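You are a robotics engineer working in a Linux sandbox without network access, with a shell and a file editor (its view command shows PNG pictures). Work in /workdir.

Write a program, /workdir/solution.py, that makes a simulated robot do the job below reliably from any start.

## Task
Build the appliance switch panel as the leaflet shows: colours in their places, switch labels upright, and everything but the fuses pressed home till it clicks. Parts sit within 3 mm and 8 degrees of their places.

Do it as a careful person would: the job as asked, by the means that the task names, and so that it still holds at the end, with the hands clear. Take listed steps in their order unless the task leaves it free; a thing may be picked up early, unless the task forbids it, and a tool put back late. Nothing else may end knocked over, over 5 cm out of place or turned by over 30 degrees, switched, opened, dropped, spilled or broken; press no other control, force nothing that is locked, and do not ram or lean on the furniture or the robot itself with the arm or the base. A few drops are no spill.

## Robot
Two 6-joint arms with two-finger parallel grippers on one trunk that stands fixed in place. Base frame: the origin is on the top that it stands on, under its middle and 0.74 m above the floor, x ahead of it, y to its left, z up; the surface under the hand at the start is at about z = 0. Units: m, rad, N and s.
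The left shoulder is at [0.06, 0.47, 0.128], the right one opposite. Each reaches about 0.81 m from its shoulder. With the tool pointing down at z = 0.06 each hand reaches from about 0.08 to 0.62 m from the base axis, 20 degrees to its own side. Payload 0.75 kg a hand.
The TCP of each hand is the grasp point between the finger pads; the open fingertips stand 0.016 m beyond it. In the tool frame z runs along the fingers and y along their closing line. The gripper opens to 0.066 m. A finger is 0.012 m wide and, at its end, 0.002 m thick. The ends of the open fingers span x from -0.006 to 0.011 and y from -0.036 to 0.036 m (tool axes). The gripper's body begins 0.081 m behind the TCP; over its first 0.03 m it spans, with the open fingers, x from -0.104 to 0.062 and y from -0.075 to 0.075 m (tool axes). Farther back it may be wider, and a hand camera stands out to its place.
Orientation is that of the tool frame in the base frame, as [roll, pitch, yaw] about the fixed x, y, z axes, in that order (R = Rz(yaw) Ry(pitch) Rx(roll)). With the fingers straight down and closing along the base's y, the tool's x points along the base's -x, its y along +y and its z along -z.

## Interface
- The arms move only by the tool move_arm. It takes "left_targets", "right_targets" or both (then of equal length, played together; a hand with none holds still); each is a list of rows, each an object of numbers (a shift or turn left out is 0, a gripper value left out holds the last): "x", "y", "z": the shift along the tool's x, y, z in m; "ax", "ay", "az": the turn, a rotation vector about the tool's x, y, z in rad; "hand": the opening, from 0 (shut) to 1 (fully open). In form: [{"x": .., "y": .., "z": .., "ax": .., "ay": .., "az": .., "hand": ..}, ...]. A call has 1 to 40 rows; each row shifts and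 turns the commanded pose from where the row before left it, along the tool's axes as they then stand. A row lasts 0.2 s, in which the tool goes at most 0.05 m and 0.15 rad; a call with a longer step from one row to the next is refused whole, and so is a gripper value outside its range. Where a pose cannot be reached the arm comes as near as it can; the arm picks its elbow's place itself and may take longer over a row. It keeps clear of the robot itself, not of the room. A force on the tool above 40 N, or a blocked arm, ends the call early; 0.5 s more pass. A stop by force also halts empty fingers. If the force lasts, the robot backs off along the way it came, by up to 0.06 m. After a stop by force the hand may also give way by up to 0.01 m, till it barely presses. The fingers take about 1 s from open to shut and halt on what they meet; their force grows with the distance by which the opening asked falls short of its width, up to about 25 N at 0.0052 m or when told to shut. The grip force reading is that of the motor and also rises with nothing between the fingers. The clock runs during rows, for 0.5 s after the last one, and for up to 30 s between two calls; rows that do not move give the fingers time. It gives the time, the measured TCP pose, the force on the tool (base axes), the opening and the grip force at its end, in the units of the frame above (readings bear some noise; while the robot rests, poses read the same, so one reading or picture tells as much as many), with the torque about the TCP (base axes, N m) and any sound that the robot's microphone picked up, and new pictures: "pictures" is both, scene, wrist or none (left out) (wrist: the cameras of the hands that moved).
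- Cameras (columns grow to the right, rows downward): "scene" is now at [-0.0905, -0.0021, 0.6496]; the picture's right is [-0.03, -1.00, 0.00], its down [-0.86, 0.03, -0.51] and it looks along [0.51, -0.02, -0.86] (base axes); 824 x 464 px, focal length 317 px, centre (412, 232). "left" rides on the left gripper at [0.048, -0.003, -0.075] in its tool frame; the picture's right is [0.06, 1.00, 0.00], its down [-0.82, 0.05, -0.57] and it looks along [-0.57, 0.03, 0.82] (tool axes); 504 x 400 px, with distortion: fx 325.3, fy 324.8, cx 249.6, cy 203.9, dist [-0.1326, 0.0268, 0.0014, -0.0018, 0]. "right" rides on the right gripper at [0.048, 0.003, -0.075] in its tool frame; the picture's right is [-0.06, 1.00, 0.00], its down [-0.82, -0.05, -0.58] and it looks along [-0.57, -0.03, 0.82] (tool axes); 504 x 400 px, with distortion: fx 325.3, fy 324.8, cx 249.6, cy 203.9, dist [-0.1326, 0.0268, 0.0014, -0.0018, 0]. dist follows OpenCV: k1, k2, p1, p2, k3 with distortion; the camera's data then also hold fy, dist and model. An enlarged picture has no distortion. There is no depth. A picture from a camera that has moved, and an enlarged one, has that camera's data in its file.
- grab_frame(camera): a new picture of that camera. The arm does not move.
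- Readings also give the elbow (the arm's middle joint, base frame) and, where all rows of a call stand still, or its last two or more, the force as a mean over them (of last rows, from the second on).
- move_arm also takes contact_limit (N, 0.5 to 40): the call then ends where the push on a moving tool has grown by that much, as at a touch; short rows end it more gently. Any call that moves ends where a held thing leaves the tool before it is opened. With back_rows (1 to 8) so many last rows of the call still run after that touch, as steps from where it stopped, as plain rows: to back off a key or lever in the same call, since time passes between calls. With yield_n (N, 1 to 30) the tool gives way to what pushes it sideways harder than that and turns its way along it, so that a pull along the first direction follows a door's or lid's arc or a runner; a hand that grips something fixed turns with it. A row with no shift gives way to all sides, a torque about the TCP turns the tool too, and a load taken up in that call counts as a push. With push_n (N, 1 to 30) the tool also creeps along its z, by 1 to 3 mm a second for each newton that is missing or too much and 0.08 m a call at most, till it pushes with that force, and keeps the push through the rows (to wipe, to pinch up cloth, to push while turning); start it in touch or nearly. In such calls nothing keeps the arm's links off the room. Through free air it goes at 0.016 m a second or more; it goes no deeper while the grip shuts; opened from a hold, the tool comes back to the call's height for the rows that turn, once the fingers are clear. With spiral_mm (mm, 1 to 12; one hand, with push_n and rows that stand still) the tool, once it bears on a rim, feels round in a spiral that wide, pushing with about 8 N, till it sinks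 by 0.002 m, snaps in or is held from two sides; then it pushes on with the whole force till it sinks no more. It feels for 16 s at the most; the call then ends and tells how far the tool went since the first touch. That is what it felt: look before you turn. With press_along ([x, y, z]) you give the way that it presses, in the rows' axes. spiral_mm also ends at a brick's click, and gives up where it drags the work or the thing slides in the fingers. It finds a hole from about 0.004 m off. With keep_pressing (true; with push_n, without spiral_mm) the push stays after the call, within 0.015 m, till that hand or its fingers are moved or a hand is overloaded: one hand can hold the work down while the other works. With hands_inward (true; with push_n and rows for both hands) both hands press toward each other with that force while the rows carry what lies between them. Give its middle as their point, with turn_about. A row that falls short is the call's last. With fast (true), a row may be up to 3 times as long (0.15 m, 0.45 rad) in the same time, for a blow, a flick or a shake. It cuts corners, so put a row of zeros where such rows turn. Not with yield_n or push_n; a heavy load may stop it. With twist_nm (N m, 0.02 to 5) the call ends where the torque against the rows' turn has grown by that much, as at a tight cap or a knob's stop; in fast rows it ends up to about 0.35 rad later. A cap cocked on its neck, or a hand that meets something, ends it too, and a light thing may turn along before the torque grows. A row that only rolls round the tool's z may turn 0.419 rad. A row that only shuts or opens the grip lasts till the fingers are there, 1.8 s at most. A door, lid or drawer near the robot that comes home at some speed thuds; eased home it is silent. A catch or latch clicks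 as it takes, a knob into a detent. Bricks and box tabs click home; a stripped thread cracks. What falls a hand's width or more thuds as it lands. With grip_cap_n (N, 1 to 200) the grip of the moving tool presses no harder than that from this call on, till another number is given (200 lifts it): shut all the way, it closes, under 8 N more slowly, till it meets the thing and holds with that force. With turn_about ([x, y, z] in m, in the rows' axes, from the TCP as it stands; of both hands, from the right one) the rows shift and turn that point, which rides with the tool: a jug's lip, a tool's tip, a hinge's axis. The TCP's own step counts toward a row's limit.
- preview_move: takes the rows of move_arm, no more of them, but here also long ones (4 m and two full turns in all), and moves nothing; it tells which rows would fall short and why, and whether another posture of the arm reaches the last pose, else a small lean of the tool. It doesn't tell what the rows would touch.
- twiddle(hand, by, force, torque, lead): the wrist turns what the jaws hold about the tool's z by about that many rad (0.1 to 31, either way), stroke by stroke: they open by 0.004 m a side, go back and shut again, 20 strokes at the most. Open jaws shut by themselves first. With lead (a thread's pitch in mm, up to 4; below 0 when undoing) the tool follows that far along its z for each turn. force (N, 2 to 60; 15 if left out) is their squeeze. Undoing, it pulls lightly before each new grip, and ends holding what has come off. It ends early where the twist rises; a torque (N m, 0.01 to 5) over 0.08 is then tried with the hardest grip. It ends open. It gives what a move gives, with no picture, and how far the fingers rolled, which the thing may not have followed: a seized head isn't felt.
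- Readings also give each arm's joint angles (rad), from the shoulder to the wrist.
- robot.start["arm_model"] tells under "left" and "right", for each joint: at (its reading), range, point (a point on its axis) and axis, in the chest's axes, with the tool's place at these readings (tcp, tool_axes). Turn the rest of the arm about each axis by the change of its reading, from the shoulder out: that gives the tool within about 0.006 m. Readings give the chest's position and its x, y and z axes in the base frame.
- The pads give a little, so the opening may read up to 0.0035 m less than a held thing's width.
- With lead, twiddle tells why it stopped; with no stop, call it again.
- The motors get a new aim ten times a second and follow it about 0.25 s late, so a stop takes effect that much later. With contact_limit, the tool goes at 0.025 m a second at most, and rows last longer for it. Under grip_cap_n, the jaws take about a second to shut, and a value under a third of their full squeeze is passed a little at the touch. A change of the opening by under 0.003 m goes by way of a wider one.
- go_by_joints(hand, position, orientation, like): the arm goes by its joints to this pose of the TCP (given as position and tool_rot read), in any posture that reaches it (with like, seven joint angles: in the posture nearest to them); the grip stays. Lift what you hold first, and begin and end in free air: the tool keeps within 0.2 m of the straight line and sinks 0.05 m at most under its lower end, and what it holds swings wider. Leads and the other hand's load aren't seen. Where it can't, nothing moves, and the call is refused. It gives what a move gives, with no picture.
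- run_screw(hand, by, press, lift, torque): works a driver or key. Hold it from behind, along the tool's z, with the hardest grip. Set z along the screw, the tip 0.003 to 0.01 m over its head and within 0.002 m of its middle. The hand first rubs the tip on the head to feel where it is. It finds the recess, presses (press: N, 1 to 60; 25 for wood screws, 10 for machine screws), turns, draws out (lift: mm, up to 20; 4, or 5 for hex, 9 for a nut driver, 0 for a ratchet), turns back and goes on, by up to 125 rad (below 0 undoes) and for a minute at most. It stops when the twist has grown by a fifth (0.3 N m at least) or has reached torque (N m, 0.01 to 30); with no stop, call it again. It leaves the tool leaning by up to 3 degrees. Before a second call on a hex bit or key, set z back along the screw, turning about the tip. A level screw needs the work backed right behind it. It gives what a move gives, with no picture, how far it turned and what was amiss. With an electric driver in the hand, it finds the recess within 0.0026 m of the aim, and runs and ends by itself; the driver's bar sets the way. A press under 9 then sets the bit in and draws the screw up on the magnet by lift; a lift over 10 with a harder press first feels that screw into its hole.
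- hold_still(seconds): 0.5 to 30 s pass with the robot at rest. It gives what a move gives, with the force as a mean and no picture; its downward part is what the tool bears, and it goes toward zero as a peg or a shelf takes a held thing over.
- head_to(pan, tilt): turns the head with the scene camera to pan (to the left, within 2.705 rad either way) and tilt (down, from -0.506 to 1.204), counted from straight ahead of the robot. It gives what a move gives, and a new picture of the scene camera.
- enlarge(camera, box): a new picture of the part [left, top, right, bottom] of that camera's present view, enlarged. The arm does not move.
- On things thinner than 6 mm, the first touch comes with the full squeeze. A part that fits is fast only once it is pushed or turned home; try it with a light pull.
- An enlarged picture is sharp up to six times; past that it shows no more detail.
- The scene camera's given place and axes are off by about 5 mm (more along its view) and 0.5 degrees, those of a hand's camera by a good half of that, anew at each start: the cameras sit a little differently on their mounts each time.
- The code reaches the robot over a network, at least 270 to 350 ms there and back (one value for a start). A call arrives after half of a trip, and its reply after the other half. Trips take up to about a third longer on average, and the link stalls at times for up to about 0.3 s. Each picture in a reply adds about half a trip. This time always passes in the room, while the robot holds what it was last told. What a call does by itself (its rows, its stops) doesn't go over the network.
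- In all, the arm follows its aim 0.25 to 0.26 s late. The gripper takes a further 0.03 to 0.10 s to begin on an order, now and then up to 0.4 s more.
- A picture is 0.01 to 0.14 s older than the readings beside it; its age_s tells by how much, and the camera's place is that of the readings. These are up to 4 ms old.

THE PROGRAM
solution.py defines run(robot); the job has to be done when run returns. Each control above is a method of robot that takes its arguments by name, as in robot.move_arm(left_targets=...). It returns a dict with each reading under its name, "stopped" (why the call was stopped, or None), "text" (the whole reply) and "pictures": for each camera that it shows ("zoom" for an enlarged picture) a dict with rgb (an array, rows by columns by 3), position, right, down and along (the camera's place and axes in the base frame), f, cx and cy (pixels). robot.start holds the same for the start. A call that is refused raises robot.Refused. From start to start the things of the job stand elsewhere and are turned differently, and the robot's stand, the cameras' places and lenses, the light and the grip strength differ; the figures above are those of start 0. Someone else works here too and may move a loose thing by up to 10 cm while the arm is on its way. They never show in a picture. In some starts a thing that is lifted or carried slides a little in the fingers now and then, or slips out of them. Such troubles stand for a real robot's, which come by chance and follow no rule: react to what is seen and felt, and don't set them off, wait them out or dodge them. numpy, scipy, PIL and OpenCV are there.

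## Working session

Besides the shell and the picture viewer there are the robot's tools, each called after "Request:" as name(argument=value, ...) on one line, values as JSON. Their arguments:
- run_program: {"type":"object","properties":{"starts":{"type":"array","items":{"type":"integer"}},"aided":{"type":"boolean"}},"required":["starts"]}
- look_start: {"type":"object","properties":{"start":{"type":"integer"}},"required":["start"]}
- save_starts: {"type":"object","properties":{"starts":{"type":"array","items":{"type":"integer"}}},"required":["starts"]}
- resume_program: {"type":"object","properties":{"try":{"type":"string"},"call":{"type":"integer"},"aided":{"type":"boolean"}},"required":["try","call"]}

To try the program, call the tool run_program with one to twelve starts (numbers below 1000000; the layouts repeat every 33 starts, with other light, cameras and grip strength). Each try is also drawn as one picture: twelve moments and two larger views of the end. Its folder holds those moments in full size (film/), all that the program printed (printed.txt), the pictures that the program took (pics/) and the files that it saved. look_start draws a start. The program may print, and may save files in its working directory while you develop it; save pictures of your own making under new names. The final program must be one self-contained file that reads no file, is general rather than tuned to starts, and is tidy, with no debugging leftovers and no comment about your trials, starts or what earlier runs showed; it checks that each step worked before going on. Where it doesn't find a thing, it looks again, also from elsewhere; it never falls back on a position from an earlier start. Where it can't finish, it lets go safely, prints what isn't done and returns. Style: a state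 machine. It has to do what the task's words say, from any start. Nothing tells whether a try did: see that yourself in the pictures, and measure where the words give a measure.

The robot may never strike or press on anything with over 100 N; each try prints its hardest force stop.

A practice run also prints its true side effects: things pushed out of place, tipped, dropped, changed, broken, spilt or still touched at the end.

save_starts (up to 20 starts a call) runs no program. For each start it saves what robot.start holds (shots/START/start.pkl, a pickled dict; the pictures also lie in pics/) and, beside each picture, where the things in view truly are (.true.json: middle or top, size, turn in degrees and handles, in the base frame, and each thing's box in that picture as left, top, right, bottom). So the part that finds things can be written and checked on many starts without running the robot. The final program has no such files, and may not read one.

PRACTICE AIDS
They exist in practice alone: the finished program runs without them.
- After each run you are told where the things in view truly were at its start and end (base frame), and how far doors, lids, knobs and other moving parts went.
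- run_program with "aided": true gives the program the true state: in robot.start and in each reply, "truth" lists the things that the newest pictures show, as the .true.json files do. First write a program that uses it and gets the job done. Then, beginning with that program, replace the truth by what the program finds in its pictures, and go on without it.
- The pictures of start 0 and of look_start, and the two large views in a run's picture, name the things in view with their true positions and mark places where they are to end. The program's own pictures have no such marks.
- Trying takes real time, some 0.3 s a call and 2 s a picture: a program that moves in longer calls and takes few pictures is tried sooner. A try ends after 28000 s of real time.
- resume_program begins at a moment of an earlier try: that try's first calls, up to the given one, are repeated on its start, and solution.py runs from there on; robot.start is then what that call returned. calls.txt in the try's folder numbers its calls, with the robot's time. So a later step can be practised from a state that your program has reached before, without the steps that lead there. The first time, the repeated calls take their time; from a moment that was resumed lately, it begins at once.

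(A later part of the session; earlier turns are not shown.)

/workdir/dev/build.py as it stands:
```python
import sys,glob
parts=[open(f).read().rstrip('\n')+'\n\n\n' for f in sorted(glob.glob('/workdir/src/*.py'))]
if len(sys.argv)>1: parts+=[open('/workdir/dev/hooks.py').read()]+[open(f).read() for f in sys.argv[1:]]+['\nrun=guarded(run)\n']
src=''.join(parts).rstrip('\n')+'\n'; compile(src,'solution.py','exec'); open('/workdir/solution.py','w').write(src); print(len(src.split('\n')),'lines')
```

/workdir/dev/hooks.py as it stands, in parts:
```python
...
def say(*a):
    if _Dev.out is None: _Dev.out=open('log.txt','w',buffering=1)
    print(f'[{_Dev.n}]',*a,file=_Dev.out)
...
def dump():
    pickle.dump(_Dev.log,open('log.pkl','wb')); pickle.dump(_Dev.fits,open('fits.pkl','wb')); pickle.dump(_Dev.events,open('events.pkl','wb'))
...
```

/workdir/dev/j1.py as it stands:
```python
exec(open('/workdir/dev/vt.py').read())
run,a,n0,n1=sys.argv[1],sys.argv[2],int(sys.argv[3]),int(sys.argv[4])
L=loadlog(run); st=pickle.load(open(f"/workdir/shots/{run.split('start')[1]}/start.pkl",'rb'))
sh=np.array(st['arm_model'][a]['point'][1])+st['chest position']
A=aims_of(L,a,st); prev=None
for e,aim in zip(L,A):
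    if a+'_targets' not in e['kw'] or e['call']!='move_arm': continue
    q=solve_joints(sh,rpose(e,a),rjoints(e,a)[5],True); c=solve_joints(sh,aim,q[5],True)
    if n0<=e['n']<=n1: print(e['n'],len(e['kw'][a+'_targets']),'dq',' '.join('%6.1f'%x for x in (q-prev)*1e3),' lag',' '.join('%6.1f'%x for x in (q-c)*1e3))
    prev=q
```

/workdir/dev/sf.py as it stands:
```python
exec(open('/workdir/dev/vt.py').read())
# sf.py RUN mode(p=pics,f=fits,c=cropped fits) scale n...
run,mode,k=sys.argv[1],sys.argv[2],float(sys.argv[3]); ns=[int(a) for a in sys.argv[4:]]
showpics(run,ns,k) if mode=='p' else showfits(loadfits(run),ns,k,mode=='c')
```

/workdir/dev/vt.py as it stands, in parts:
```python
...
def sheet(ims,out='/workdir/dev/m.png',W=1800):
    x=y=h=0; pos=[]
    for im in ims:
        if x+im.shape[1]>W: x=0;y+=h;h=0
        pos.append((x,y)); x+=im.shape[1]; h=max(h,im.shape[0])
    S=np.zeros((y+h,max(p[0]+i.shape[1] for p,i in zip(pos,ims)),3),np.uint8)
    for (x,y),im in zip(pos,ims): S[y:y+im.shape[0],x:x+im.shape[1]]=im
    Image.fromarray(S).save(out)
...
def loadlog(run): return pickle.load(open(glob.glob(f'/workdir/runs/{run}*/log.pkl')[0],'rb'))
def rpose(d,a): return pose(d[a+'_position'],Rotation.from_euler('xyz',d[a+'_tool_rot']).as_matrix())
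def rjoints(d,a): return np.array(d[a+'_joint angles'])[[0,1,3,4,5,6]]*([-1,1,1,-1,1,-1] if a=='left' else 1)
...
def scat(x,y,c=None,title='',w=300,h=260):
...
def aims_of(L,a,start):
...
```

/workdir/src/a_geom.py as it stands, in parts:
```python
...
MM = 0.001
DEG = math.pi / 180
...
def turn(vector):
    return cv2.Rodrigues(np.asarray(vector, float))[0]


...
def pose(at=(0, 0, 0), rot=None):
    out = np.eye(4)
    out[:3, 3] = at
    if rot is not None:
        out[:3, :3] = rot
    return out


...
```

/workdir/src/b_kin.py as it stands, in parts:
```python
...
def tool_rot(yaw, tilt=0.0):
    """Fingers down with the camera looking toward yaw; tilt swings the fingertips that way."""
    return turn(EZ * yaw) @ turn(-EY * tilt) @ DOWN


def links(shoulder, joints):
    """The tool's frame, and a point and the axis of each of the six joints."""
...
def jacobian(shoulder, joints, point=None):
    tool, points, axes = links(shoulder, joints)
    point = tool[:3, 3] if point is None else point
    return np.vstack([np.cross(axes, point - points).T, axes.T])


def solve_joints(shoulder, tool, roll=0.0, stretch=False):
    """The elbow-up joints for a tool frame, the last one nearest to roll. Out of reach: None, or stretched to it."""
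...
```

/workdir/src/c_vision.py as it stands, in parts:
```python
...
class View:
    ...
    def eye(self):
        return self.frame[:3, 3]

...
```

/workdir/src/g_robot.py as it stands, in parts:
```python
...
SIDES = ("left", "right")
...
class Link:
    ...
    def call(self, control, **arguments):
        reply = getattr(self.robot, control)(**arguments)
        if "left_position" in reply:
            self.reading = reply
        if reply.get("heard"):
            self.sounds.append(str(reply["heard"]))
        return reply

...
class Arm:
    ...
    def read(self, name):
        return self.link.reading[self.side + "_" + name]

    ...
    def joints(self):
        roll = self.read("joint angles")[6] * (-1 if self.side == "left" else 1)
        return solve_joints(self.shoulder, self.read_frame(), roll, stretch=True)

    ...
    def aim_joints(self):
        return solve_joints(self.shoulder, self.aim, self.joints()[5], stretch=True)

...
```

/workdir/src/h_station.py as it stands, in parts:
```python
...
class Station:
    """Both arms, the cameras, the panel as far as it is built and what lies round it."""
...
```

```bash
cd /workdir && cat > dev/lg.sh <<'E'
#!/bin/bash
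# lg.sh RUN from to [grep -v pattern]
awk -v a=$2 -v b=$3 '{n=substr($1,2)+0; if(n>=a&&n<=b)print}' /workdir/runs/$1/log.txt | grep -Ev "${4:-^$}" | cut -c1-${W:-130} | sed 's/  */ /g' | head -${N:-70}
E
chmod +x dev/lg.sh; dev/lg.sh 011_start10 572 583; for s in 0 1; do echo START $s; grep -E "==.*(fuse |cap)|thud|stopped|set_down >|grasp > withdraw|insert > withdraw|align > withdraw|inspect > withdraw" runs/011_start$s/log.txt | cut -c1-150 | head -40; done
```

```text
[572] held True 0.78 [ 2.83 0.16 -1.92 -0.28 6.2 0.2 ]
[572] rel 0.78 0.94 [ 18.85 -39.94 45.35 -6.5 -3.5 0.88] F [0. 1. 1.]
[572] insert > align 
[573] rel 0.82 0.88 [ 5.38 -16.34 62.93 -0.82 0.15 -0.2 ] F [ 2. -5. 0.]
[574] rel 0.82 0.94 [ 8.62 -21.96 72.49 -2.58 -1.13 -0.37] F [ 0. -2. 0.]
[575] rel 0.80 0.81 [-0.05 -5.96 21.81 0.54 0.5 -0.16] F [ 5. -10. 2.]
[576] rel 0.79 0.82 [-0.67 -0.49 19.9 -0.43 0.07 0.3 ] F [ 4. -9. -0.]
[576] align > insert 
[577] held True 0.76 [ 9.48 -0.48 -15.33 0.35 30.97 -0.88]
[577] rel 0.76 0.83 [ 3.96 -9.69 24.7 26.4 7.28 -0.04] F [-4. 7. 17.]
[577] insert > put_aside 
[577] put_aside > set_down 
[579] !! stopped in row 4 (left hand): the force on the tool passed its limit at 42 N (the readings are from after the stop); t
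[579] held True 0.77 [ 0.63 0.37 -13.66 0.04 24.34 0.72]
[580] !! stopped in row 3 (left hand): the force on the tool passed its limit at 52 N (the readings are from after the stop); t
[581] !! stopped in row 3 (left hand): the force on the tool passed its limit at 54 N (the readings are from after the stop); t
[581] set_down > withdraw 
[583] withdraw > survey 
START 0
[68] plan > approach == grey fuse yoke -> grey fuse yoke | left tilt 10 yaw -90>-90 open 61 cost 0.7 at [365. 237.  15.] 
[285] set_down > withdraw  
[471] plan > approach == white fuse cover -> white fuse cover | right tilt 10 yaw 103>90 open 66 cost 1.0 at [ 317. -305.   -3.] 
[477] grasp > withdraw opening 65.6 
[486] plan > approach == white fuse cover -> white fuse cover | right tilt 5 yaw 103>90 open 66 cost 1.2 at [ 317. -305.   -3.] 
[519] plan > approach == brown fuse -> brown fuse for place 1 | right tilt 20 yaw 15>60 open 25 cost 1.1 at [ 560. -360.    1.] 
[560] plan > approach == black fuse -> black fuse for place 2 | right tilt 10 yaw 15>75 open 25 cost 0.8 at [ 281. -431.    0.] 
[597]    !! heard: pop, pop | stopped in row 7 (right hand): the held thing left the tool; the commanded pose is now the measured one
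[597] align > withdraw  
[609] plan > approach == brown fuse -> brown fuse for place 3 | right tilt 5 yaw 60>60 open 25 cost 0.5 at [ 330. -118.    0.] 
[622] plan > approach == brown fuse -> brown fuse for place 3 | right tilt 5 yaw 60>60 open 25 cost 0.5 at [ 330. -118.    0.] 
[635] plan > approach == brown fuse -> brown fuse for place 3 | right tilt 5 yaw 60>60 open 25 cost 0.5 at [ 330. -118.    0.] 
[648] plan > approach == brown fuse -> brown fuse for place 3 | right tilt 5 yaw 60>60 open 25 cost 0.5 at [ 330. -118.    0.] 
[661] plan > approach == brown fuse -> brown fuse for place 3 | right tilt 5 yaw 60>60 open 25 cost 0.5 at [ 330. -118.    0.] 
[674] plan > approach == brown fuse -> brown fuse for place 3 | right tilt 5 yaw 60>60 open 25 cost 0.5 at [ 330. -118.    0.] 
[687] plan > approach == brown fuse -> brown fuse for place 3 | right tilt 5 yaw 60>60 open 25 cost 0.5 at [ 330. -118.    0.] 
[700] plan > approach == brown fuse -> brown fuse for place 3 | right tilt 5 yaw 60>60 open 25 cost 0.5 at [ 330. -118.    0.] 
[713] plan > approach == brown fuse -> brown fuse for place 3 | right tilt 5 yaw 60>60 open 25 cost 0.5 at [ 330. -118.    0.] 
[726] plan > approach == brown fuse -> brown fuse for place 3 | right tilt 5 yaw 60>60 open 25 cost 0.5 at [ 330. -118.    0.] 
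[739] plan > approach == brown fuse -> brown fuse for place 3 | right tilt 5 yaw 60>60 open 25 cost 0.5 at [ 330. -118.    0.] 
[752] plan > approach == brown fuse -> brown fuse for place 3 | right tilt 5 yaw 60>60 open 25 cost 0.5 at [ 330. -118.    0.] 
[833] plan > approach == red fuse -> red fuse for place 4 | right tilt 5 yaw 0>75 open 25 cost 0.4 at [ 542. -426.   -0.] 
[886] set_down > withdraw  
[898] plan > approach == red fuse -> red fuse for place 4 | right tilt 5 yaw 75>30 open 25 cost 0.4 at [130.  62.   0.] 
[956] set_down > withdraw  
[968] plan > approach == red fuse -> red fuse for place 4 | right tilt 5 yaw 75>105 open 25 cost 0.4 at [129.  61.   0.] 
[1020] set_down > withdraw  
[1032] plan > approach == red fuse -> red fuse for place 4 | right tilt 5 yaw 75>0 open 25 cost 0.4 at [132.  60.   0.] 
[1095] set_down > withdraw  
[1107] plan > approach == red fuse -> red fuse for place 4 | right tilt 5 yaw 75>135 open 25 cost 0.5 at [131.  60.   0.] 
[1169] set_down > withdraw  
[1186] plan > approach == red fuse -> red fuse for place 4 | right tilt 5 yaw 75>-30 open 25 cost 0.5 at [130.  60.   0.] 
START 1
[87] plan > approach == grey fuse yoke -> grey fuse yoke | left tilt 30 yaw -90>-90 open 61 cost 2.2 at [367. 136.  14.] 
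[93] grasp > withdraw opening 61.1 
[102] plan > approach == grey fuse yoke -> grey fuse yoke | left tilt 20 yaw -90>-90 open 61 cost 2.2 at [367. 136.  14.] 
[189] grasp > withdraw opening 37.1 
[332] grasp > withdraw opening 36.2 
[474] plan > approach == white fuse cover -> white fuse cover | right tilt -0 yaw 96>90 open 66 cost 0.5 at [ 381. -333.   -2.] 
[505] plan > approach == brown fuse -> brown fuse for place 1 | right tilt 5 yaw 15>45 open 25 cost 0.4 at [ 555. -346.    0.] 
[529] plan > approach == black fuse -> black fuse for place 2 | right tilt -10 yaw 0>15 open 25 cost 0.8 at [ 207. -468.   -0.] 
[531] plan > approach == brown fuse -> brown fuse for place 3 | right tilt 6 yaw 75>30 open 25 cost 0.4 at [209. -61.   0.] 
[594] set_down > withdraw  
[605] plan > approach == red fuse -> red fuse for place 4 | right tilt 5 yaw 0>60 open 25 cost 0.4 at [ 392. -440.   -0.] 
[664] plan > approach == brown fuse -> brown fuse for place 3 | right tilt -10 yaw 0>60 open 25 cost 0.8 at [ 208. -467.    1.] 
```

```bash
cd /workdir && N=30 dev/lg.sh 011_start10 560 571; echo; N=42 dev/lg.sh 011_start0 568 597; echo; N=8 dev/lg.sh 011_start0 609 614
```

```text
[560] rel 0.81 0.82 [ 0.7 -0.55 25.5 0.02 -0.46 -0.18] F [-2. 5. -0.]
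[561] rel 0.77 0.81 [-0.32 0.12 23.94 0.05 -0.09 0.36] F [-3. 6. -2.]
[562] rel 0.76 0.81 [-0.52 1.57 23.79 0.29 -0.05 0. ] F [-2. 3. 0.]
[563] rel 0.78 0.82 [ 0.74 -0.54 25.74 -0.1 0.01 -0.1 ] F [-1. 3. 0.]
[563] align > insert 
[564] rel 0.80 0.82 [ 1.51 -2.45 23.18 -0.92 -0.28 -0.24] F [-1. 1. -2.]
[564] insert > align 
[565] rel 0.79 0.84 [-0.59 0.09 47.47 -1.94 -0.81 -0.37] F [ 4. -7. 0.]
[566] rel 0.78 0.82 [-0.39 3.22 21.74 0.34 -0.35 -0.29] F [ 2. -4. 1.]
[567] rel 0.77 0.82 [-0.74 4.09 21.71 0.73 -0.09 -0.55] F [ 2. -4. 2.]
[568] rel 0.77 0.82 [-3.19 3.8 21.6 0.85 0.87 -0.56] F [ 4. -8. 6.]
[569] rel 0.75 0.00 [ -1.39 5.02 207.65 -14.04 -6.18 0.06] F [-2. 3. -3.]
[571] rel 0.70 0.81 [-0.19 0.58 19.3 -0.11 0.09 0.39] F [ 3. -6. 2.]
[571] align > insert 

[568] held True 0.85 [-0.02 0.22 -1.14 -0.32 -0.26 0.06]
[568] grasp > align opening 9.1 
[570] rel 0.83 0.85 [-6.6 1.48 46.7 -0.28 0.16 -0.06] F [6. 9. 2.]
[571] rel 0.89 0.85 [-0.72 0. 40.51 0.12 0.04 0.2 ] F [6. 8. 2.]
[572] rel 0.88 0.84 [ 1.07 -0.83 27.42 0.08 -0.37 -0.11] F [ 6. 10. 1.]
[573] rel 0.88 0.85 [ 0.98 -0.68 32.77 0.14 -0.31 -0.43] F [-5. -8. -2.]
[574] rel 0.87 0.85 [ 1.95 1.62 31.32 0.37 -0.4 -0.09] F [1. 2. 2.]
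[575] rel 0.87 0.85 [ 0.09 0.24 31.46 0.03 -0. -0.06] F [ 2. 3. -1.]
[575] align > insert 
[576] rel 0.87 0.84 [-0.49 -0.13 25.65 0.04 -0.17 0.15] F [4. 6. 1.]
[576] insert > align 
[577] rel 0.87 0.83 [-1.22 -0.94 35.21 -0.73 0.56 0.17] F [-6. -7. -3.]
[578] rel 0.88 0.83 [-0.74 -1.62 29.17 -0.59 0.4 -0.03] F [6. 9. 2.]
[579] rel 0.86 0.82 [-0.12 -0.92 29. -0.14 0.19 -0.12] F [-0. 0. -1.]
[580] rel 0.87 0.82 [ 0.91 0.44 28.73 0.3 -0.2 0.21] F [5. 9. 2.]
[581] rel 0.87 0.83 [ 1.01 -0.05 30.84 -0.06 -0.08 -0.13] F [-2. -4. -0.]
[582] rel 0.85 0.82 [-0.25 -0.48 27.66 -0.29 0.13 0.1 ] F [5. 8. 0.]
[582] align > insert 
[583] rel 0.86 0.84 [-0.23 0.9 26.09 0.53 -0.38 0.01] F [6. 7. 3.]
[583] insert > align 
[584] rel 0.89 0.84 [ 0.03 1.27 37.24 0.29 -0.15 0.08] F [-6. -8. -2.]
[585] rel 0.88 0.84 [-0.28 1.69 32.23 0.33 0.14 0.08] F [-2. -2. -0.]
[586] rel 0.88 0.84 [ 1.11 -0.22 29.85 0.22 -0.06 0.05] F [5. 9. 1.]
[586] align > insert 
[587] held True 0.87 [ 1.2 -0.05 -0.4 0.08 2.1 -0.02]
[587] rel 0.87 0.84 [ 2.01 0.23 26.95 -1.35 -0.05 0.01] F [ 2. 4. 14.]
[587] insert > align 
[588] rel 0.88 0.84 [ 0.58 -0.59 36.36 -0.2 -0.17 -0.13] F [5. 8. 1.]
[589] rel 0.88 0.84 [ 0.97 -0.07 34.03 -0.04 -0.22 -0.16] F [6. 8. 1.]
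[590] rel 0.88 0.84 [-0.01 -0.99 27.94 -0.24 -0.12 0.07] F [6. 8. 2.]
[591] rel 0.87 0.84 [-1.72 0.85 29.93 0.26 0.18 0.1 ] F [-1. 0. -2.]
[592] rel 0.87 0.84 [-0.7 0.71 29.8 0.25 0.05 -0.33] F [-5. -8. -2.]
[592] align > insert 
[593] rel 0.83 0.83 [-0.34 -0.73 19.81 -0.99 0.25 0.01] F [1. 1. 2.]
[594] rel 0.73 0.81 [ 0.26 -0.23 15.4 -0.01 -0.62 -0.17] F [5. 8. 1.]
[595] held True 0.77 [ -8.54 -0.26 0.32 0.39 -15.1 0.01]
[595] rel 0.77 0.83 [ 2.35 7.74 8.09 14.55 -4.14 -0.05] F [2. 2. 2.]
[596] !! heard: pop, pop, snap
[596] held True 0.85 [-15.37 -0.02 -1.39 0.01 -22.81 0. ]
[596] rel 0.85 0.71 [ 1.67 9.32 5.85 23.4 -7.26 -0.16] F [10. 13. 10.]
[596] insert > align 
[597] !! heard: pop, pop | stopped in row 7 (right hand): the held thing left the tool; the commanded pose is now the measured 

[609] search > plan 5 parts, missing [('fuse', 'black'), ('fuse', 'red')], clutter [[681.0, -546.0], [682.0, -690.0]] 
[609] plan > approach == brown fuse -> brown fuse for place 3 | right tilt 5 yaw 60>60 open 25 cost 0.5 at [ 330. -118. 0.] 
[611] fit fuse brown 0.78 [ 0.19 -0.45 0.02 0.48 0.04 -0.47]
[612] fit fuse brown 0.33 [-0.28 -0.35 0.37 0.36 -0. -0.42]
[612] approach > survey 
```

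```bash
cd /workdir && python3 dev/sf.py 011_start0 f 1 570 574 576 578 594 596 611 845 && echo ok
```

```text
ok
```

View /workdir/dev/m.png

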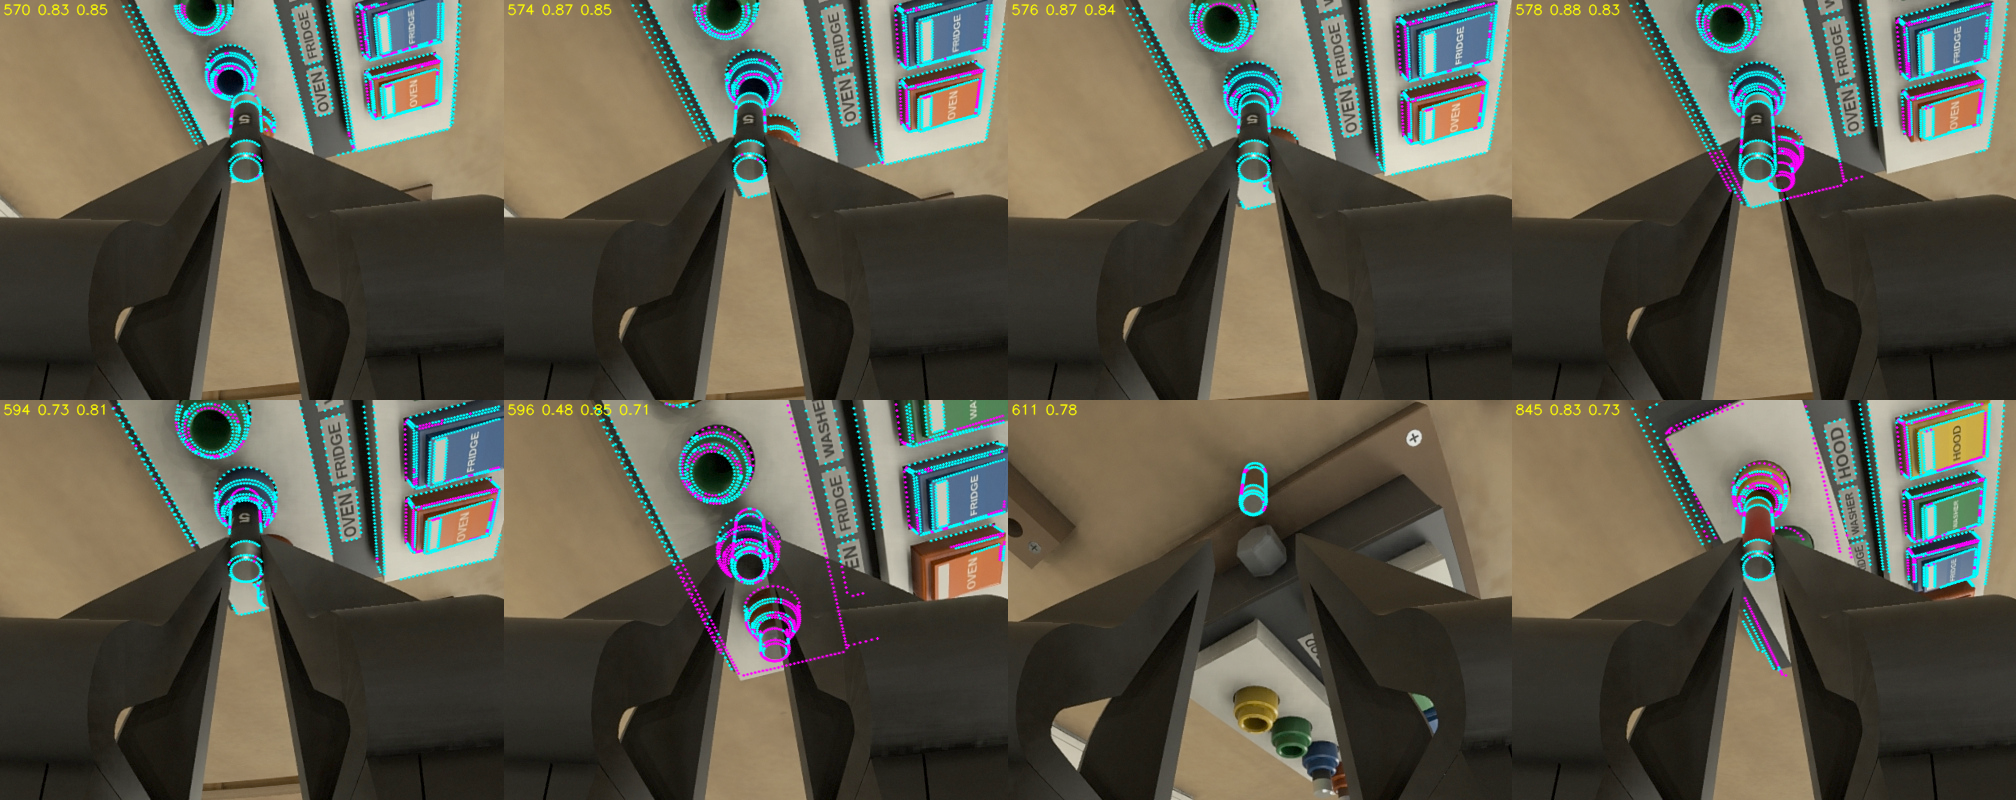

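```bash
cd /workdir && python3 dev/j1.py 011_start0 right 843 882 | sed 's/  */ /g' | head -42; python3 - <<'E'
import pickle
L=pickle.load(open('/workdir/runs/011_start0/log.pkl','rb'))
e=L[850]; print({k:v for k,v in e.items() if k not in('kw','pics') and not k.startswith('left')})
E
```

```text
843 11 dq -3.6 24.7 64.3 41.3 -46.1 -29.4 lag 0.3 -37.2 -2.6 8.7 0.9 2.4
844 3 dq -7.2 -10.3 18.7 4.8 -20.5 -4.0 lag -1.5 -2.6 5.8 12.2 -6.4 0.1
845 7 dq -0.4 1.4 10.6 -1.9 -20.6 4.4 lag -5.2 -43.5 -12.2 18.2 5.3 -8.1
846 5 dq 0.1 -20.3 11.5 -7.4 -3.4 -3.6 lag -5.6 1.6 -1.8 12.4 0.4 -0.6
847 4 dq 1.3 -0.2 0.8 -6.3 -5.6 9.1 lag -7.3 3.0 -18.3 14.0 13.5 -6.0
848 5 dq 3.3 -1.8 26.7 -1.5 -27.8 -3.9 lag -8.3 2.2 -12.3 12.6 5.9 3.3
849 3 dq 1.0 -3.1 8.1 4.9 -0.6 -2.9 lag -8.5 0.4 -5.4 12.2 -5.5 0.9
850 3 dq 2.3 3.1 -7.2 -1.4 9.1 2.6 lag -5.8 -35.8 0.2 11.7 2.2 -6.8
851 3 dq 0.1 -2.6 3.4 0.4 -16.0 0.2 lag -1.7 0.8 -6.4 8.6 -0.2 4.9
852 6 dq -0.3 -12.6 23.4 0.6 -23.8 -0.4 lag 0.2 -11.2 -10.9 7.7 2.8 6.4
853 5 dq -4.2 11.7 -46.0 6.7 54.9 -8.7 lag -2.8 -35.0 -0.5 14.9 1.2 -1.4
854 4 dq 0.2 -1.6 12.3 -2.6 -16.3 7.2 lag -3.0 -36.8 -7.7 17.3 3.3 -5.7
855 4 dq -1.0 2.5 11.1 -0.6 -9.5 -1.3 lag -3.6 -35.6 -5.3 17.6 3.1 4.6
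856 6 dq 0.9 -5.5 11.1 -0.1 -20.1 -7.0 lag -2.7 -44.0 -16.0 18.3 8.4 -0.3
857 5 dq -0.2 -37.8 43.8 9.8 -41.2 1.5 lag -0.4 5.9 -13.0 9.9 5.2 0.3
858 4 dq -0.2 -2.7 16.5 -6.6 -14.6 2.8 lag -0.5 2.0 -9.8 13.3 7.8 -4.3
859 3 dq -0.6 -1.3 7.0 5.3 -10.0 0.1 lag -0.9 0.7 -13.0 10.3 8.3 8.9
860 7 dq -0.2 -3.8 16.2 4.5 -25.0 -10.3 lag -1.1 -46.0 -17.1 14.2 7.3 2.1
861 5 dq -6.4 -31.6 37.0 17.4 -38.9 -16.2 lag -1.8 4.9 -14.7 11.1 12.0 0.6
862 3 dq -1.4 -1.8 11.1 4.4 -11.7 0.8 lag -3.1 3.2 -11.8 14.6 10.3 -8.5
863 4 dq -0.1 3.3 7.7 -0.8 -13.4 4.5 lag -2.3 -37.1 -11.0 15.9 6.2 -5.9
864 6 dq -1.3 -3.0 9.0 9.6 -23.0 -9.2 lag -3.2 -46.7 -18.1 17.9 3.4 0.4
865 5 dq -14.4 -64.5 101.2 43.1 -97.5 -41.4 lag 0.9 0.1 -5.7 10.1 2.6 -1.2
866 3 dq -2.0 2.3 3.2 8.4 -6.9 3.4 lag -0.2 -40.0 -2.9 15.6 3.5 -7.0
867 4 dq -1.9 1.0 12.5 -4.2 -9.2 -3.4 lag 0.8 -42.0 -3.1 15.2 0.6 4.6
868 3 dq -3.5 8.4 -9.9 7.3 14.2 -6.7 lag -0.1 -35.3 1.1 13.8 5.2 0.4
869 3 dq -3.4 -3.3 6.4 6.9 -9.9 4.0 lag -3.0 3.3 -2.2 18.7 5.7 -7.8
870 3 dq 1.6 -7.1 -1.1 -12.9 -2.6 6.5 lag -3.9 -0.8 5.0 12.8 3.8 -1.6
871 7 dq 0.0 0.6 7.7 6.1 -21.9 -11.9 lag -5.7 -48.1 -9.2 12.4 3.9 -0.6
872 5 dq -5.1 -9.5 -4.7 15.8 6.3 -8.3 lag -2.9 2.7 1.7 11.5 1.4 -1.3
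873 4 dq -0.2 -0.6 3.5 7.3 -10.7 -1.8 lag -5.4 2.7 -14.2 16.7 10.3 -4.0
874 4 dq 0.6 6.4 10.3 -1.6 -9.8 0.9 lag -6.2 -34.6 -16.1 17.9 10.8 -3.1
875 3 dq -0.3 -4.2 7.5 1.5 -5.0 -1.5 lag -7.4 0.6 -11.7 19.8 6.3 -4.2
876 6 dq 2.1 -2.2 10.1 3.4 -28.5 -4.0 lag -6.3 -43.9 -19.8 18.0 3.3 2.9
877 5 dq -8.8 -30.1 32.0 25.3 -3.2 -23.2 lag -1.1 2.0 -7.1 12.6 0.1 -0.5
878 3 dq -3.3 -5.8 21.6 13.9 -28.2 -14.5 lag -1.2 -0.2 -7.5 13.2 4.3 -2.9
879 3 dq -9.1 -27.7 70.7 46.8 -96.2 -42.6 lag -1.0 -1.2 -7.0 14.9 4.8 -5.0
880 6 dq -1.0 5.4 17.3 3.9 -22.0 2.4 lag -2.9 -40.9 -2.9 18.6 5.1 -1.0
881 6 dq -0.9 1.5 26.5 16.3 -36.5 -21.9 lag 0.4 -39.0 -5.6 10.3 8.6 1.8
882 5 dq -5.5 6.5 9.6 20.4 -12.7 -19.9 lag -2.6 -39.5 -6.2 18.3 10.1 -4.7
{'stopped': None, 'time': 2327.6, 'right_position': [0.3783, -0.0433, 0.1268], 'right_tool_rot': [-3.122, 0.098, -1.791], 'right_contact_force': [4.4, 6.6, 0.5], 'right_moment': [-0.12, 0.03, 0.0], 'right_grip_width': 0.0091, 'right_grip_force': 25.0, 'right_joint angles': [0.922, 0.579, 0.0, 1.061, 0.023, 1.405, -0.433], 'right_elbow': [0.1917, -0.3001, 0.346], "right joints allow a turn about the tool's z of": [3.491, -2.618], 'chest position': [0.0001, -0.0, 0.1279], 'chest axes': [[1.0, 0.0, 0.0], [0.0, 1.0, 0.0], [0.0, 0.0, 1.0]], 'head pan, tilt': [0.0, 1.051], 'call': 'move_arm', 'n': 851}
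```

```bash
cd /workdir && cat > dev/j2.py <<'E'
exec(open('/workdir/dev/vt.py').read())
run,a,n0,n1=sys.argv[1],sys.argv[2],int(sys.argv[3]),int(sys.argv[4])
L=loadlog(run); st=pickle.load(open(f"/workdir/shots/{run.split('start')[1]}/start.pkl",'rb'))
sh=np.array(st['arm_model'][a]['point'][1])+st['chest position']
A=aims_of(L,a,st); prev=None; R=[]
for e,aim in zip(L,A):
    if a+'_targets' not in e['kw'] or e['call']!='move_arm': continue
    q=solve_joints(sh,rpose(e,a),rjoints(e,a)[5],True); c=solve_joints(sh,aim,q[5],True)
    tau=jacobian(sh,q).T@np.r_[e[a+'_contact_force'],e[a+'_moment']]
    if n0<=e['n']<=n1 and abs(q-prev).max()<.15: R.append(np.r_[(q-prev)*1e3,(q-c)*1e3,tau])
    prev=q
R=np.array(R); ims=[]
for j in range(6): ims.append(scat(R[:,6+j],R[:,12+j],(R[:,j]>1)+2*(R[:,j]<-1),f'j{j} tau/lag'))
for j in range(6): ims.append(scat(R[:,j].clip(-40,40),R[:,12+j],None,f'j{j} tau/dq'))
sheet(ims)
E
python3 dev/j2.py 011_start0 right 843 1170
```

```text
(no output)
```

View /workdir/dev/m.png

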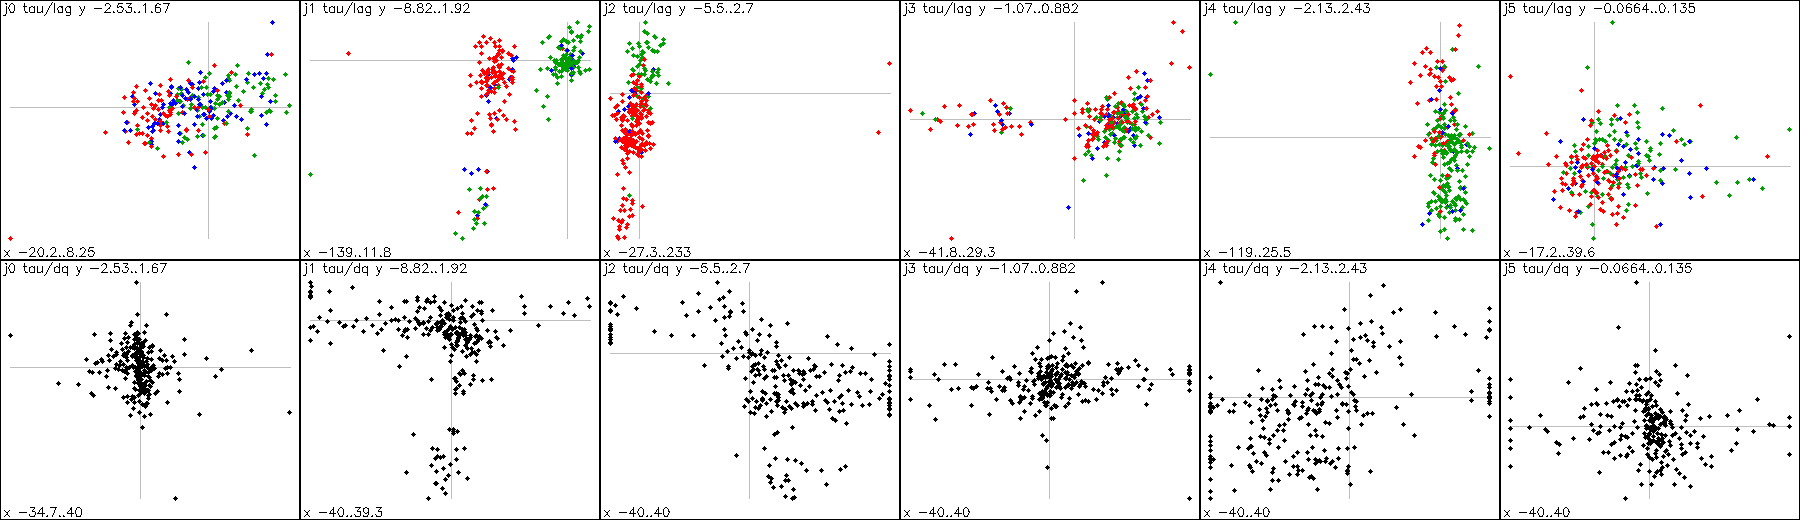

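```bash
cd /workdir && cat > dev/x5.py <<'E'
def run(robot):
    S=Station(robot); link=S.link; OUT=[]
    def both(qs_list,still=1,tag=''):
        kw={}
        for a,qs in zip(S.arms,qs_list):
            rows=[]
            for q in qs:
                r,a.aim=a.rows([links(a.shoulder,q)[0]],.049,.148); rows+=r
            kw[a.side+'_targets']=rows+[{}]*still
        n=max(len(v) for v in kw.values())
        for k in kw: kw[k]+=[{}]*(n-len(kw[k]))
        link.call('move_arm',**kw)
        OUT.append((tag,[a.aim_joints() for a in S.arms],[a.joints() for a in S.arms]))
    Q=[]
    for a,s in zip(S.arms,(1,-1)):
        T=pose((.36,s*.16,.17),tool_rot(-s*60*DEG,8*DEG)) if s>0 else pose((.45,s*.12,.17),tool_rot(-s*60*DEG,15*DEG))
        link.call('go_by_joints',hand=a.side,position=list(T[:3,3]),orientation=list(Rotation.from_matrix(T[:3,:3]).as_euler('xyz')))
        a.aim=T; Q.append(a.aim_joints()); say(a.side,Q[-1],a.joints()-Q[-1])
    OUT.append(('start',Q,[a.joints() for a in S.arms]))
    for j,(amp,step) in enumerate(((12,2),(36,4),(24,3),(12,2),(12,2),(12,3))):
        for v in list(range(step,amp+1,step))+list(range(amp-step,-amp-1,-step))+list(range(-amp+step,1,step)):
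            both([[q+np.eye(6)[j]*v*MM] for q in Q],1,f'stair{j}')
    rng=np.random.default_rng(1)
    for k in range(8):
        d=rng.choice([-1,1],6)*np.array([20,45,35,20,20,20])*MM
        both([[q+d] for q in Q],1,'away')
        n=(1,6)[k%2]
        both([[q+d*(1-(i+1)/n) for i in range(n)] for q in Q],0,f'back{n}')
        for still in (1,3,10): both([[] for q in Q],still,'wait')
    for k in range(12):
        d=rng.choice([-1,1],6)*np.array([20,45,35,20,20,20])*MM
        both([[q+d] for q in Q],1,'away'); both([[q] for q in Q],1,'back')
        B=np.array([4,21,11,4,5,5])*MM; hold=(1,2,3)[k%3]; n=40//hold-2
        both([[q+B*(-1)**i*(2.0-1.7*i/(n-1)) for i in range(n) for _ in range(hold)]+[q] for q in Q],1,f'dither{hold}')
    pickle.dump(OUT,open('out.pkl','wb'))
E
python3 dev/build.py dev/x5.py
```

```text
2049 lines
```

Request:
run_program(starts=[10,0])

```text
start 10: the program ran to its end; ended at 265 s after 201 calls; force stops 0; side effects: none; picture: runs/012_start10/film.png
truly, at the start (base frame, m): brown fuse middle [0.144, -0.06, 0.019], turned 72.0 degrees; black fuse middle [0.265, -0.485, 0.019], turned 150.0 degrees; brown fuse middle [0.115, -0.185, 0.019], turned 124.0 degrees; red fuse middle [0.266, -0.406, 0.019], turned -136.0 degrees; fuse yoke middle [0.315, 0.085, 0.018], turned -90.0 degrees; fuse cover middle [0.327, -0.554, 0.007], turned -88.0 degrees; switch yoke middle [0.235, 0.085, 0.018], turned -90.0 degrees; switch cover middle [0.053, -0.321, 0.007], turned 136.0 degrees; orange oven switch middle [0.307, 0.262, 0.02], turned -79.0 degrees; orange fuse barrel middle [0.483, 0.044, 0.021], turned -177.0 degrees; fuse cap middle [0.408, -0.225, 0.01], turned -155.0 degrees; blue fridge switch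 middle [0.137, 0.258, 0.02], turned -16.0 degrees; blue fuse barrel middle [0.436, -0.037, 0.021], turned 169.0 degrees; fuse cap middle [0.445, -0.558, 0.01], turned -153.0 degrees; green washer switch middle [0.268, 0.321, 0.02], turned -148.0 degrees; green fuse barrel middle [0.51, 0.253, 0.021], turned -8.0 degrees
truly, at the end (base frame, m): brown fuse middle [0.144, -0.06, 0.019], turned 72.0 degrees; black fuse middle [0.265, -0.485, 0.019], turned 150.0 degrees; brown fuse middle [0.115, -0.185, 0.019], turned 124.0 degrees; red fuse middle [0.266, -0.406, 0.019], turned -136.0 degrees; fuse yoke middle [0.315, 0.085, 0.018], turned -90.0 degrees; fuse cover middle [0.327, -0.554, 0.007], turned -88.0 degrees; switch yoke middle [0.235, 0.085, 0.018], turned -90.0 degrees; switch cover middle [0.053, -0.321, 0.007], turned 136.0 degrees; orange oven switch middle [0.307, 0.262, 0.02], turned -79.0 degrees; orange fuse barrel middle [0.483, 0.044, 0.021], turned -177.0 degrees; fuse cap middle [0.408, -0.225, 0.01], turned -155.0 degrees; blue fridge switch middle [0.137, 0.258, 0.02], turned -16.0 degrees; blue fuse barrel middle [0.436, -0.037, 0.021], turned 169.0 degrees; fuse cap middle [0.445, -0.558, 0.01], turned -153.0 degrees; green washer switch middle [0.268, 0.321, 0.02], turned -148.0 degrees; green fuse barrel middle [0.51, 0.253, 0.021], turned -8.0 degrees
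^^^^^^^^^^^^^^^^^^^^^^^^^^^^^^^^^^^^^^^^^^^^^^^^^^^^^^^^^^^^^^^^^^^^^^^^
  File "solution.py", line 2023, in both
    link.call('move_arm',**kw)
    ~~~~~~~~~^^^^^^^^^^^^^^^^^
  File "solution.py", line 1924, in _hcall
    r=_call(self,control,**kw); _Dev.n+=1
  File "solution.py", line 955, in call
    reply = getattr(self.robot, control)(**arguments)
    return self._answer()
           ~~~~~~~~~~~~^^
Refused: the rows must be a list of 1 to 40 entries

start 0: the program ran to its end; ended at 263 s after 201 calls; force stops 0; side effects: none; picture: runs/012_start0/film.png
truly, at the start (base frame, m): brown fuse middle [0.559, -0.363, 0.019], turned 42.0 degrees; black fuse middle [0.279, -0.433, 0.019], turned -34.0 degrees; brown fuse middle [0.329, -0.119, 0.019], turned 108.0 degrees; red fuse middle [0.541, -0.427, 0.019], turned 38.0 degrees; fuse yoke middle [0.365, 0.235, 0.018], turned -90.0 degrees; fuse cover middle [0.312, -0.306, 0.007], turned 102.0 degrees; switch yoke middle [0.285, 0.235, 0.018], turned -90.0 degrees; switch cover middle [0.549, -0.241, 0.007], turned 76.0 degrees; orange oven switch middle [0.239, 0.101, 0.02], turned 0.0 degrees; orange fuse barrel middle [0.302, 0.408, 0.021], turned -27.0 degrees; fuse cap middle [0.21, -0.103, 0.01], turned 5.0 degrees; blue fridge switch middle [0.576, 0.217, 0.02], turned 7.0 degrees; blue fuse barrel middle [0.658, 0.31, 0.021], turned -176.0 degrees; fuse cap middle [0.211, -0.407, 0.01], turned -100.0 degrees; green washer switch middle [0.369, 0.443, 0.02], turned -157.0 degrees; green fuse barrel middle [0.082, 0.123, 0.021], turned -157.0 degrees
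truly, at the end (base frame, m): brown fuse middle [0.559, -0.363, 0.019], turned 42.0 degrees; black fuse middle [0.279, -0.433, 0.019], turned -34.0 degrees; brown fuse middle [0.329, -0.119, 0.019], turned 108.0 degrees; red fuse middle [0.541, -0.427, 0.019], turned 38.0 degrees; fuse yoke middle [0.365, 0.235, 0.018], turned -90.0 degrees; fuse cover middle [0.312, -0.306, 0.007], turned 102.0 degrees; switch yoke middle [0.285, 0.235, 0.018], turned -90.0 degrees; switch cover middle [0.549, -0.241, 0.007], turned 76.0 degrees; orange oven switch middle [0.239, 0.101, 0.02], turned 0.0 degrees; orange fuse barrel middle [0.302, 0.408, 0.021], turned -27.0 degrees; fuse cap middle [0.21, -0.103, 0.01], turned 5.0 degrees; blue fridge switch middle [0.576, 0.217, 0.02], turned 7.0 degrees; blue fuse barrel middle [0.658, 0.31, 0.021], turned -176.0 degrees; fuse cap middle [0.211, -0.407, 0.01], turned -100.0 degrees; green washer switch middle [0.369, 0.443, 0.02], turned -157.0 degrees; green fuse barrel middle [0.082, 0.123, 0.021], turned -157.0 degrees
^^^^^^^^^^^^^^^^^^^^^^^^^^^^^^^^^^^^^^^^^^^^^^^^^^^^^^^^^^^^^^^^^^^^^^^^
  File "solution.py", line 2023, in both
    link.call('move_arm',**kw)
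    ~~~~~~~~~^^^^^^^^^^^^^^^^^
  File "solution.py", line 1924, in _hcall
    r=_call(self,control,**kw); _Dev.n+=1
  File "solution.py", line 955, in call
    reply = getattr(self.robot, control)(**arguments)
    return self._answer()
           ~~~~~~~~~~~~^^
Refused: the rows must be a list of 1 to 40 entries
```

```bash
cd /workdir && cat > dev/j3.py <<'E'
exec(open('/workdir/dev/vt.py').read())
def series(run,a):
    L=loadlog(run); st=pickle.load(open(f"/workdir/shots/{run.split('start')[1]}/start.pkl",'rb'))
    sh=np.array(st['arm_model'][a]['point'][1])+st['chest position']; aim=None; out=[]
    for e in L:
        if e['call']=='go_by_joints' and e['kw']['hand']==a: aim=pose(e['kw']['position'],Rotation.from_euler('xyz',e['kw']['orientation']).as_matrix())
        if aim is None: continue
        if e['call']=='move_arm':
            for r in e['kw'].get(a+'_targets',[]): aim=aim@pose([r.get(k,0) for k in 'xyz'],turn([r.get('a'+k,0) for k in 'xyz']))
        q=solve_joints(sh,rpose(e,a),rjoints(e,a)[5],True); out.append((solve_joints(sh,aim,q[5],True),q))
    return np.array(out)
if __name__=='__main__':
  ims=[]
  for run in ('012_start10','012_start0'):
    for a in SIDES:
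        S=series(run,a); S=S[(1 if a=='left' else 0):]; c0=S[0,0]; k=1
        for j,n in enumerate((24,36,32,24,24,16)):
            s=S[k:k+n]; k+=n
            ims.append(scat((s[:,0,j]-c0[j])*1e3,(s[:,1,j]-c0[j])*1e3,[0 if i<n/4 else 1 if i<3*n/4 else 2 for i in range(n)],f'{run[4:]} {a} j{j}',300,220))
        if run.endswith('10') or a=='right':
            print(run,a)
            for i in range(k,k+20):
                if (i-k)%5 in(1,2,4): print('  ',['away','back','w1','w3','w10'][(i-k)%5],((S[i,1]-S[i,0])*1e3).round(1),np.sign(S[i-(i-k)%5,0]-c0).astype(int)*-1 if (i-k)%5==1 else '')
  sheet(ims)
E
python3 dev/j3.py
```

```text
012_start10 left
   back [-6.8 42.8 12.5  4.5  0.1 -5. ] [ 1 -1 -1 -1  1  1]
   w1 [-6.1 40.6 12.3  4.1  0.5 -6.3] 
   w10 [-4.9 38.2  9.1  2.8  2.3 -3.9] 
   back [ 3.  40.3  0.2 -0.5  0.6 -4.2] [-1 -1  1  1 -1  1]
   w1 [ 2.7 39.8  0.7 -1.5  0.9 -3.2] 
   w10 [ 2.6 37.   4.3 -1.8 -0.9 -3.2] 
   back [-6.4 41.3 -2.1 -0.6  6.1 -1.7] [ 1 -1  1  1 -1 -1]
   w1 [-5.6 40.1 -0.7 -0.7  6.  -0.8] 
   w10 [-5.5 37.1  2.6  0.9  3.1 -3.1] 
   back [-2.3  2.  17.4  2.5 -1.7  5. ] [ 1  1 -1 -1 -1 -1]
   w1 [-2.4  1.6 17.7  3.2 -4.   2.7] 
   w10 [-0.9  2.7 14.7  2.5 -3.9  4.3] 
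012_start10 right
   back [-6.1 39.3 24.4  3.1 -5.4 -3.6] [ 1 -1 -1 -1  1  1]
   w1 [-5.9 39.1 20.5  3.3 -2.2 -3.1] 
   w10 [-4.7 34.4 21.6  1.6 -5.6 -2.2] 
   back [ 1.5 42.1 -0.7 -1.   0.7 -9.8] [-1 -1  1  1 -1  1]
   w1 [  0.3  41.4   0.8   0.    0.3 -10.4] 
   w10 [-0.4 38.9  4.5 -0.2 -1.  -9.1] 
   back [-2.7 47.1  2.2 -7.   3.2  8.8] [ 1 -1  1  1 -1 -1]
   w1 [-1.9 46.2  3.1 -5.2  2.8  6.1] 
   w10 [-1.2 42.6  7.3 -4.6  0.3  6.5] 
   back [-1.3  6.7 10.  -0.6  5.2  5.9] [ 1  1 -1 -1 -1 -1]
   w1 [-1.3  7.9  8.4 -0.4  5.7  4.9] 
   w10 [ 0.3  9.   5.5 -2.8  6.5  7.3] 
012_start0 right
   back [-5.8 47.1 11.6  7.2  0.1 -4.1] [ 1 -1 -1 -1  1  1]
   w1 [-2.8 45.7  8.9  3.3  0.7  0.3] 
   w10 [-2.1 42.1  8.7  2.8 -0.1  0.4] 
   back [ 4.5 48.3 -7.1 -4.7  9.  -2.8] [-1 -1  1  1 -1  1]
   w1 [ 4.5 47.7 -6.7 -4.7  9.3 -2.8] 
   w10 [ 4.1 45.7 -5.3 -5.6  8.5 -0.8] 
   back [-3.4 45.4 -2.5 -3.   8.   2.5] [ 1 -1  1  1 -1 -1]
   w1 [-2.6 44.5 -3.1 -3.2  9.4  3.6] 
   w10 [-2.2 42.4 -1.6 -2.9  9.   3.9] 
   back [-2.7  6.  10.6  3.   3.4  2.5] [ 1  1 -1 -1 -1 -1]
   w1 [-2.7  5.4 11.6  3.8  1.2  2.2] 
   w10 [-1.2  6.4 10.2  2.7 -1.   2. ] 
```

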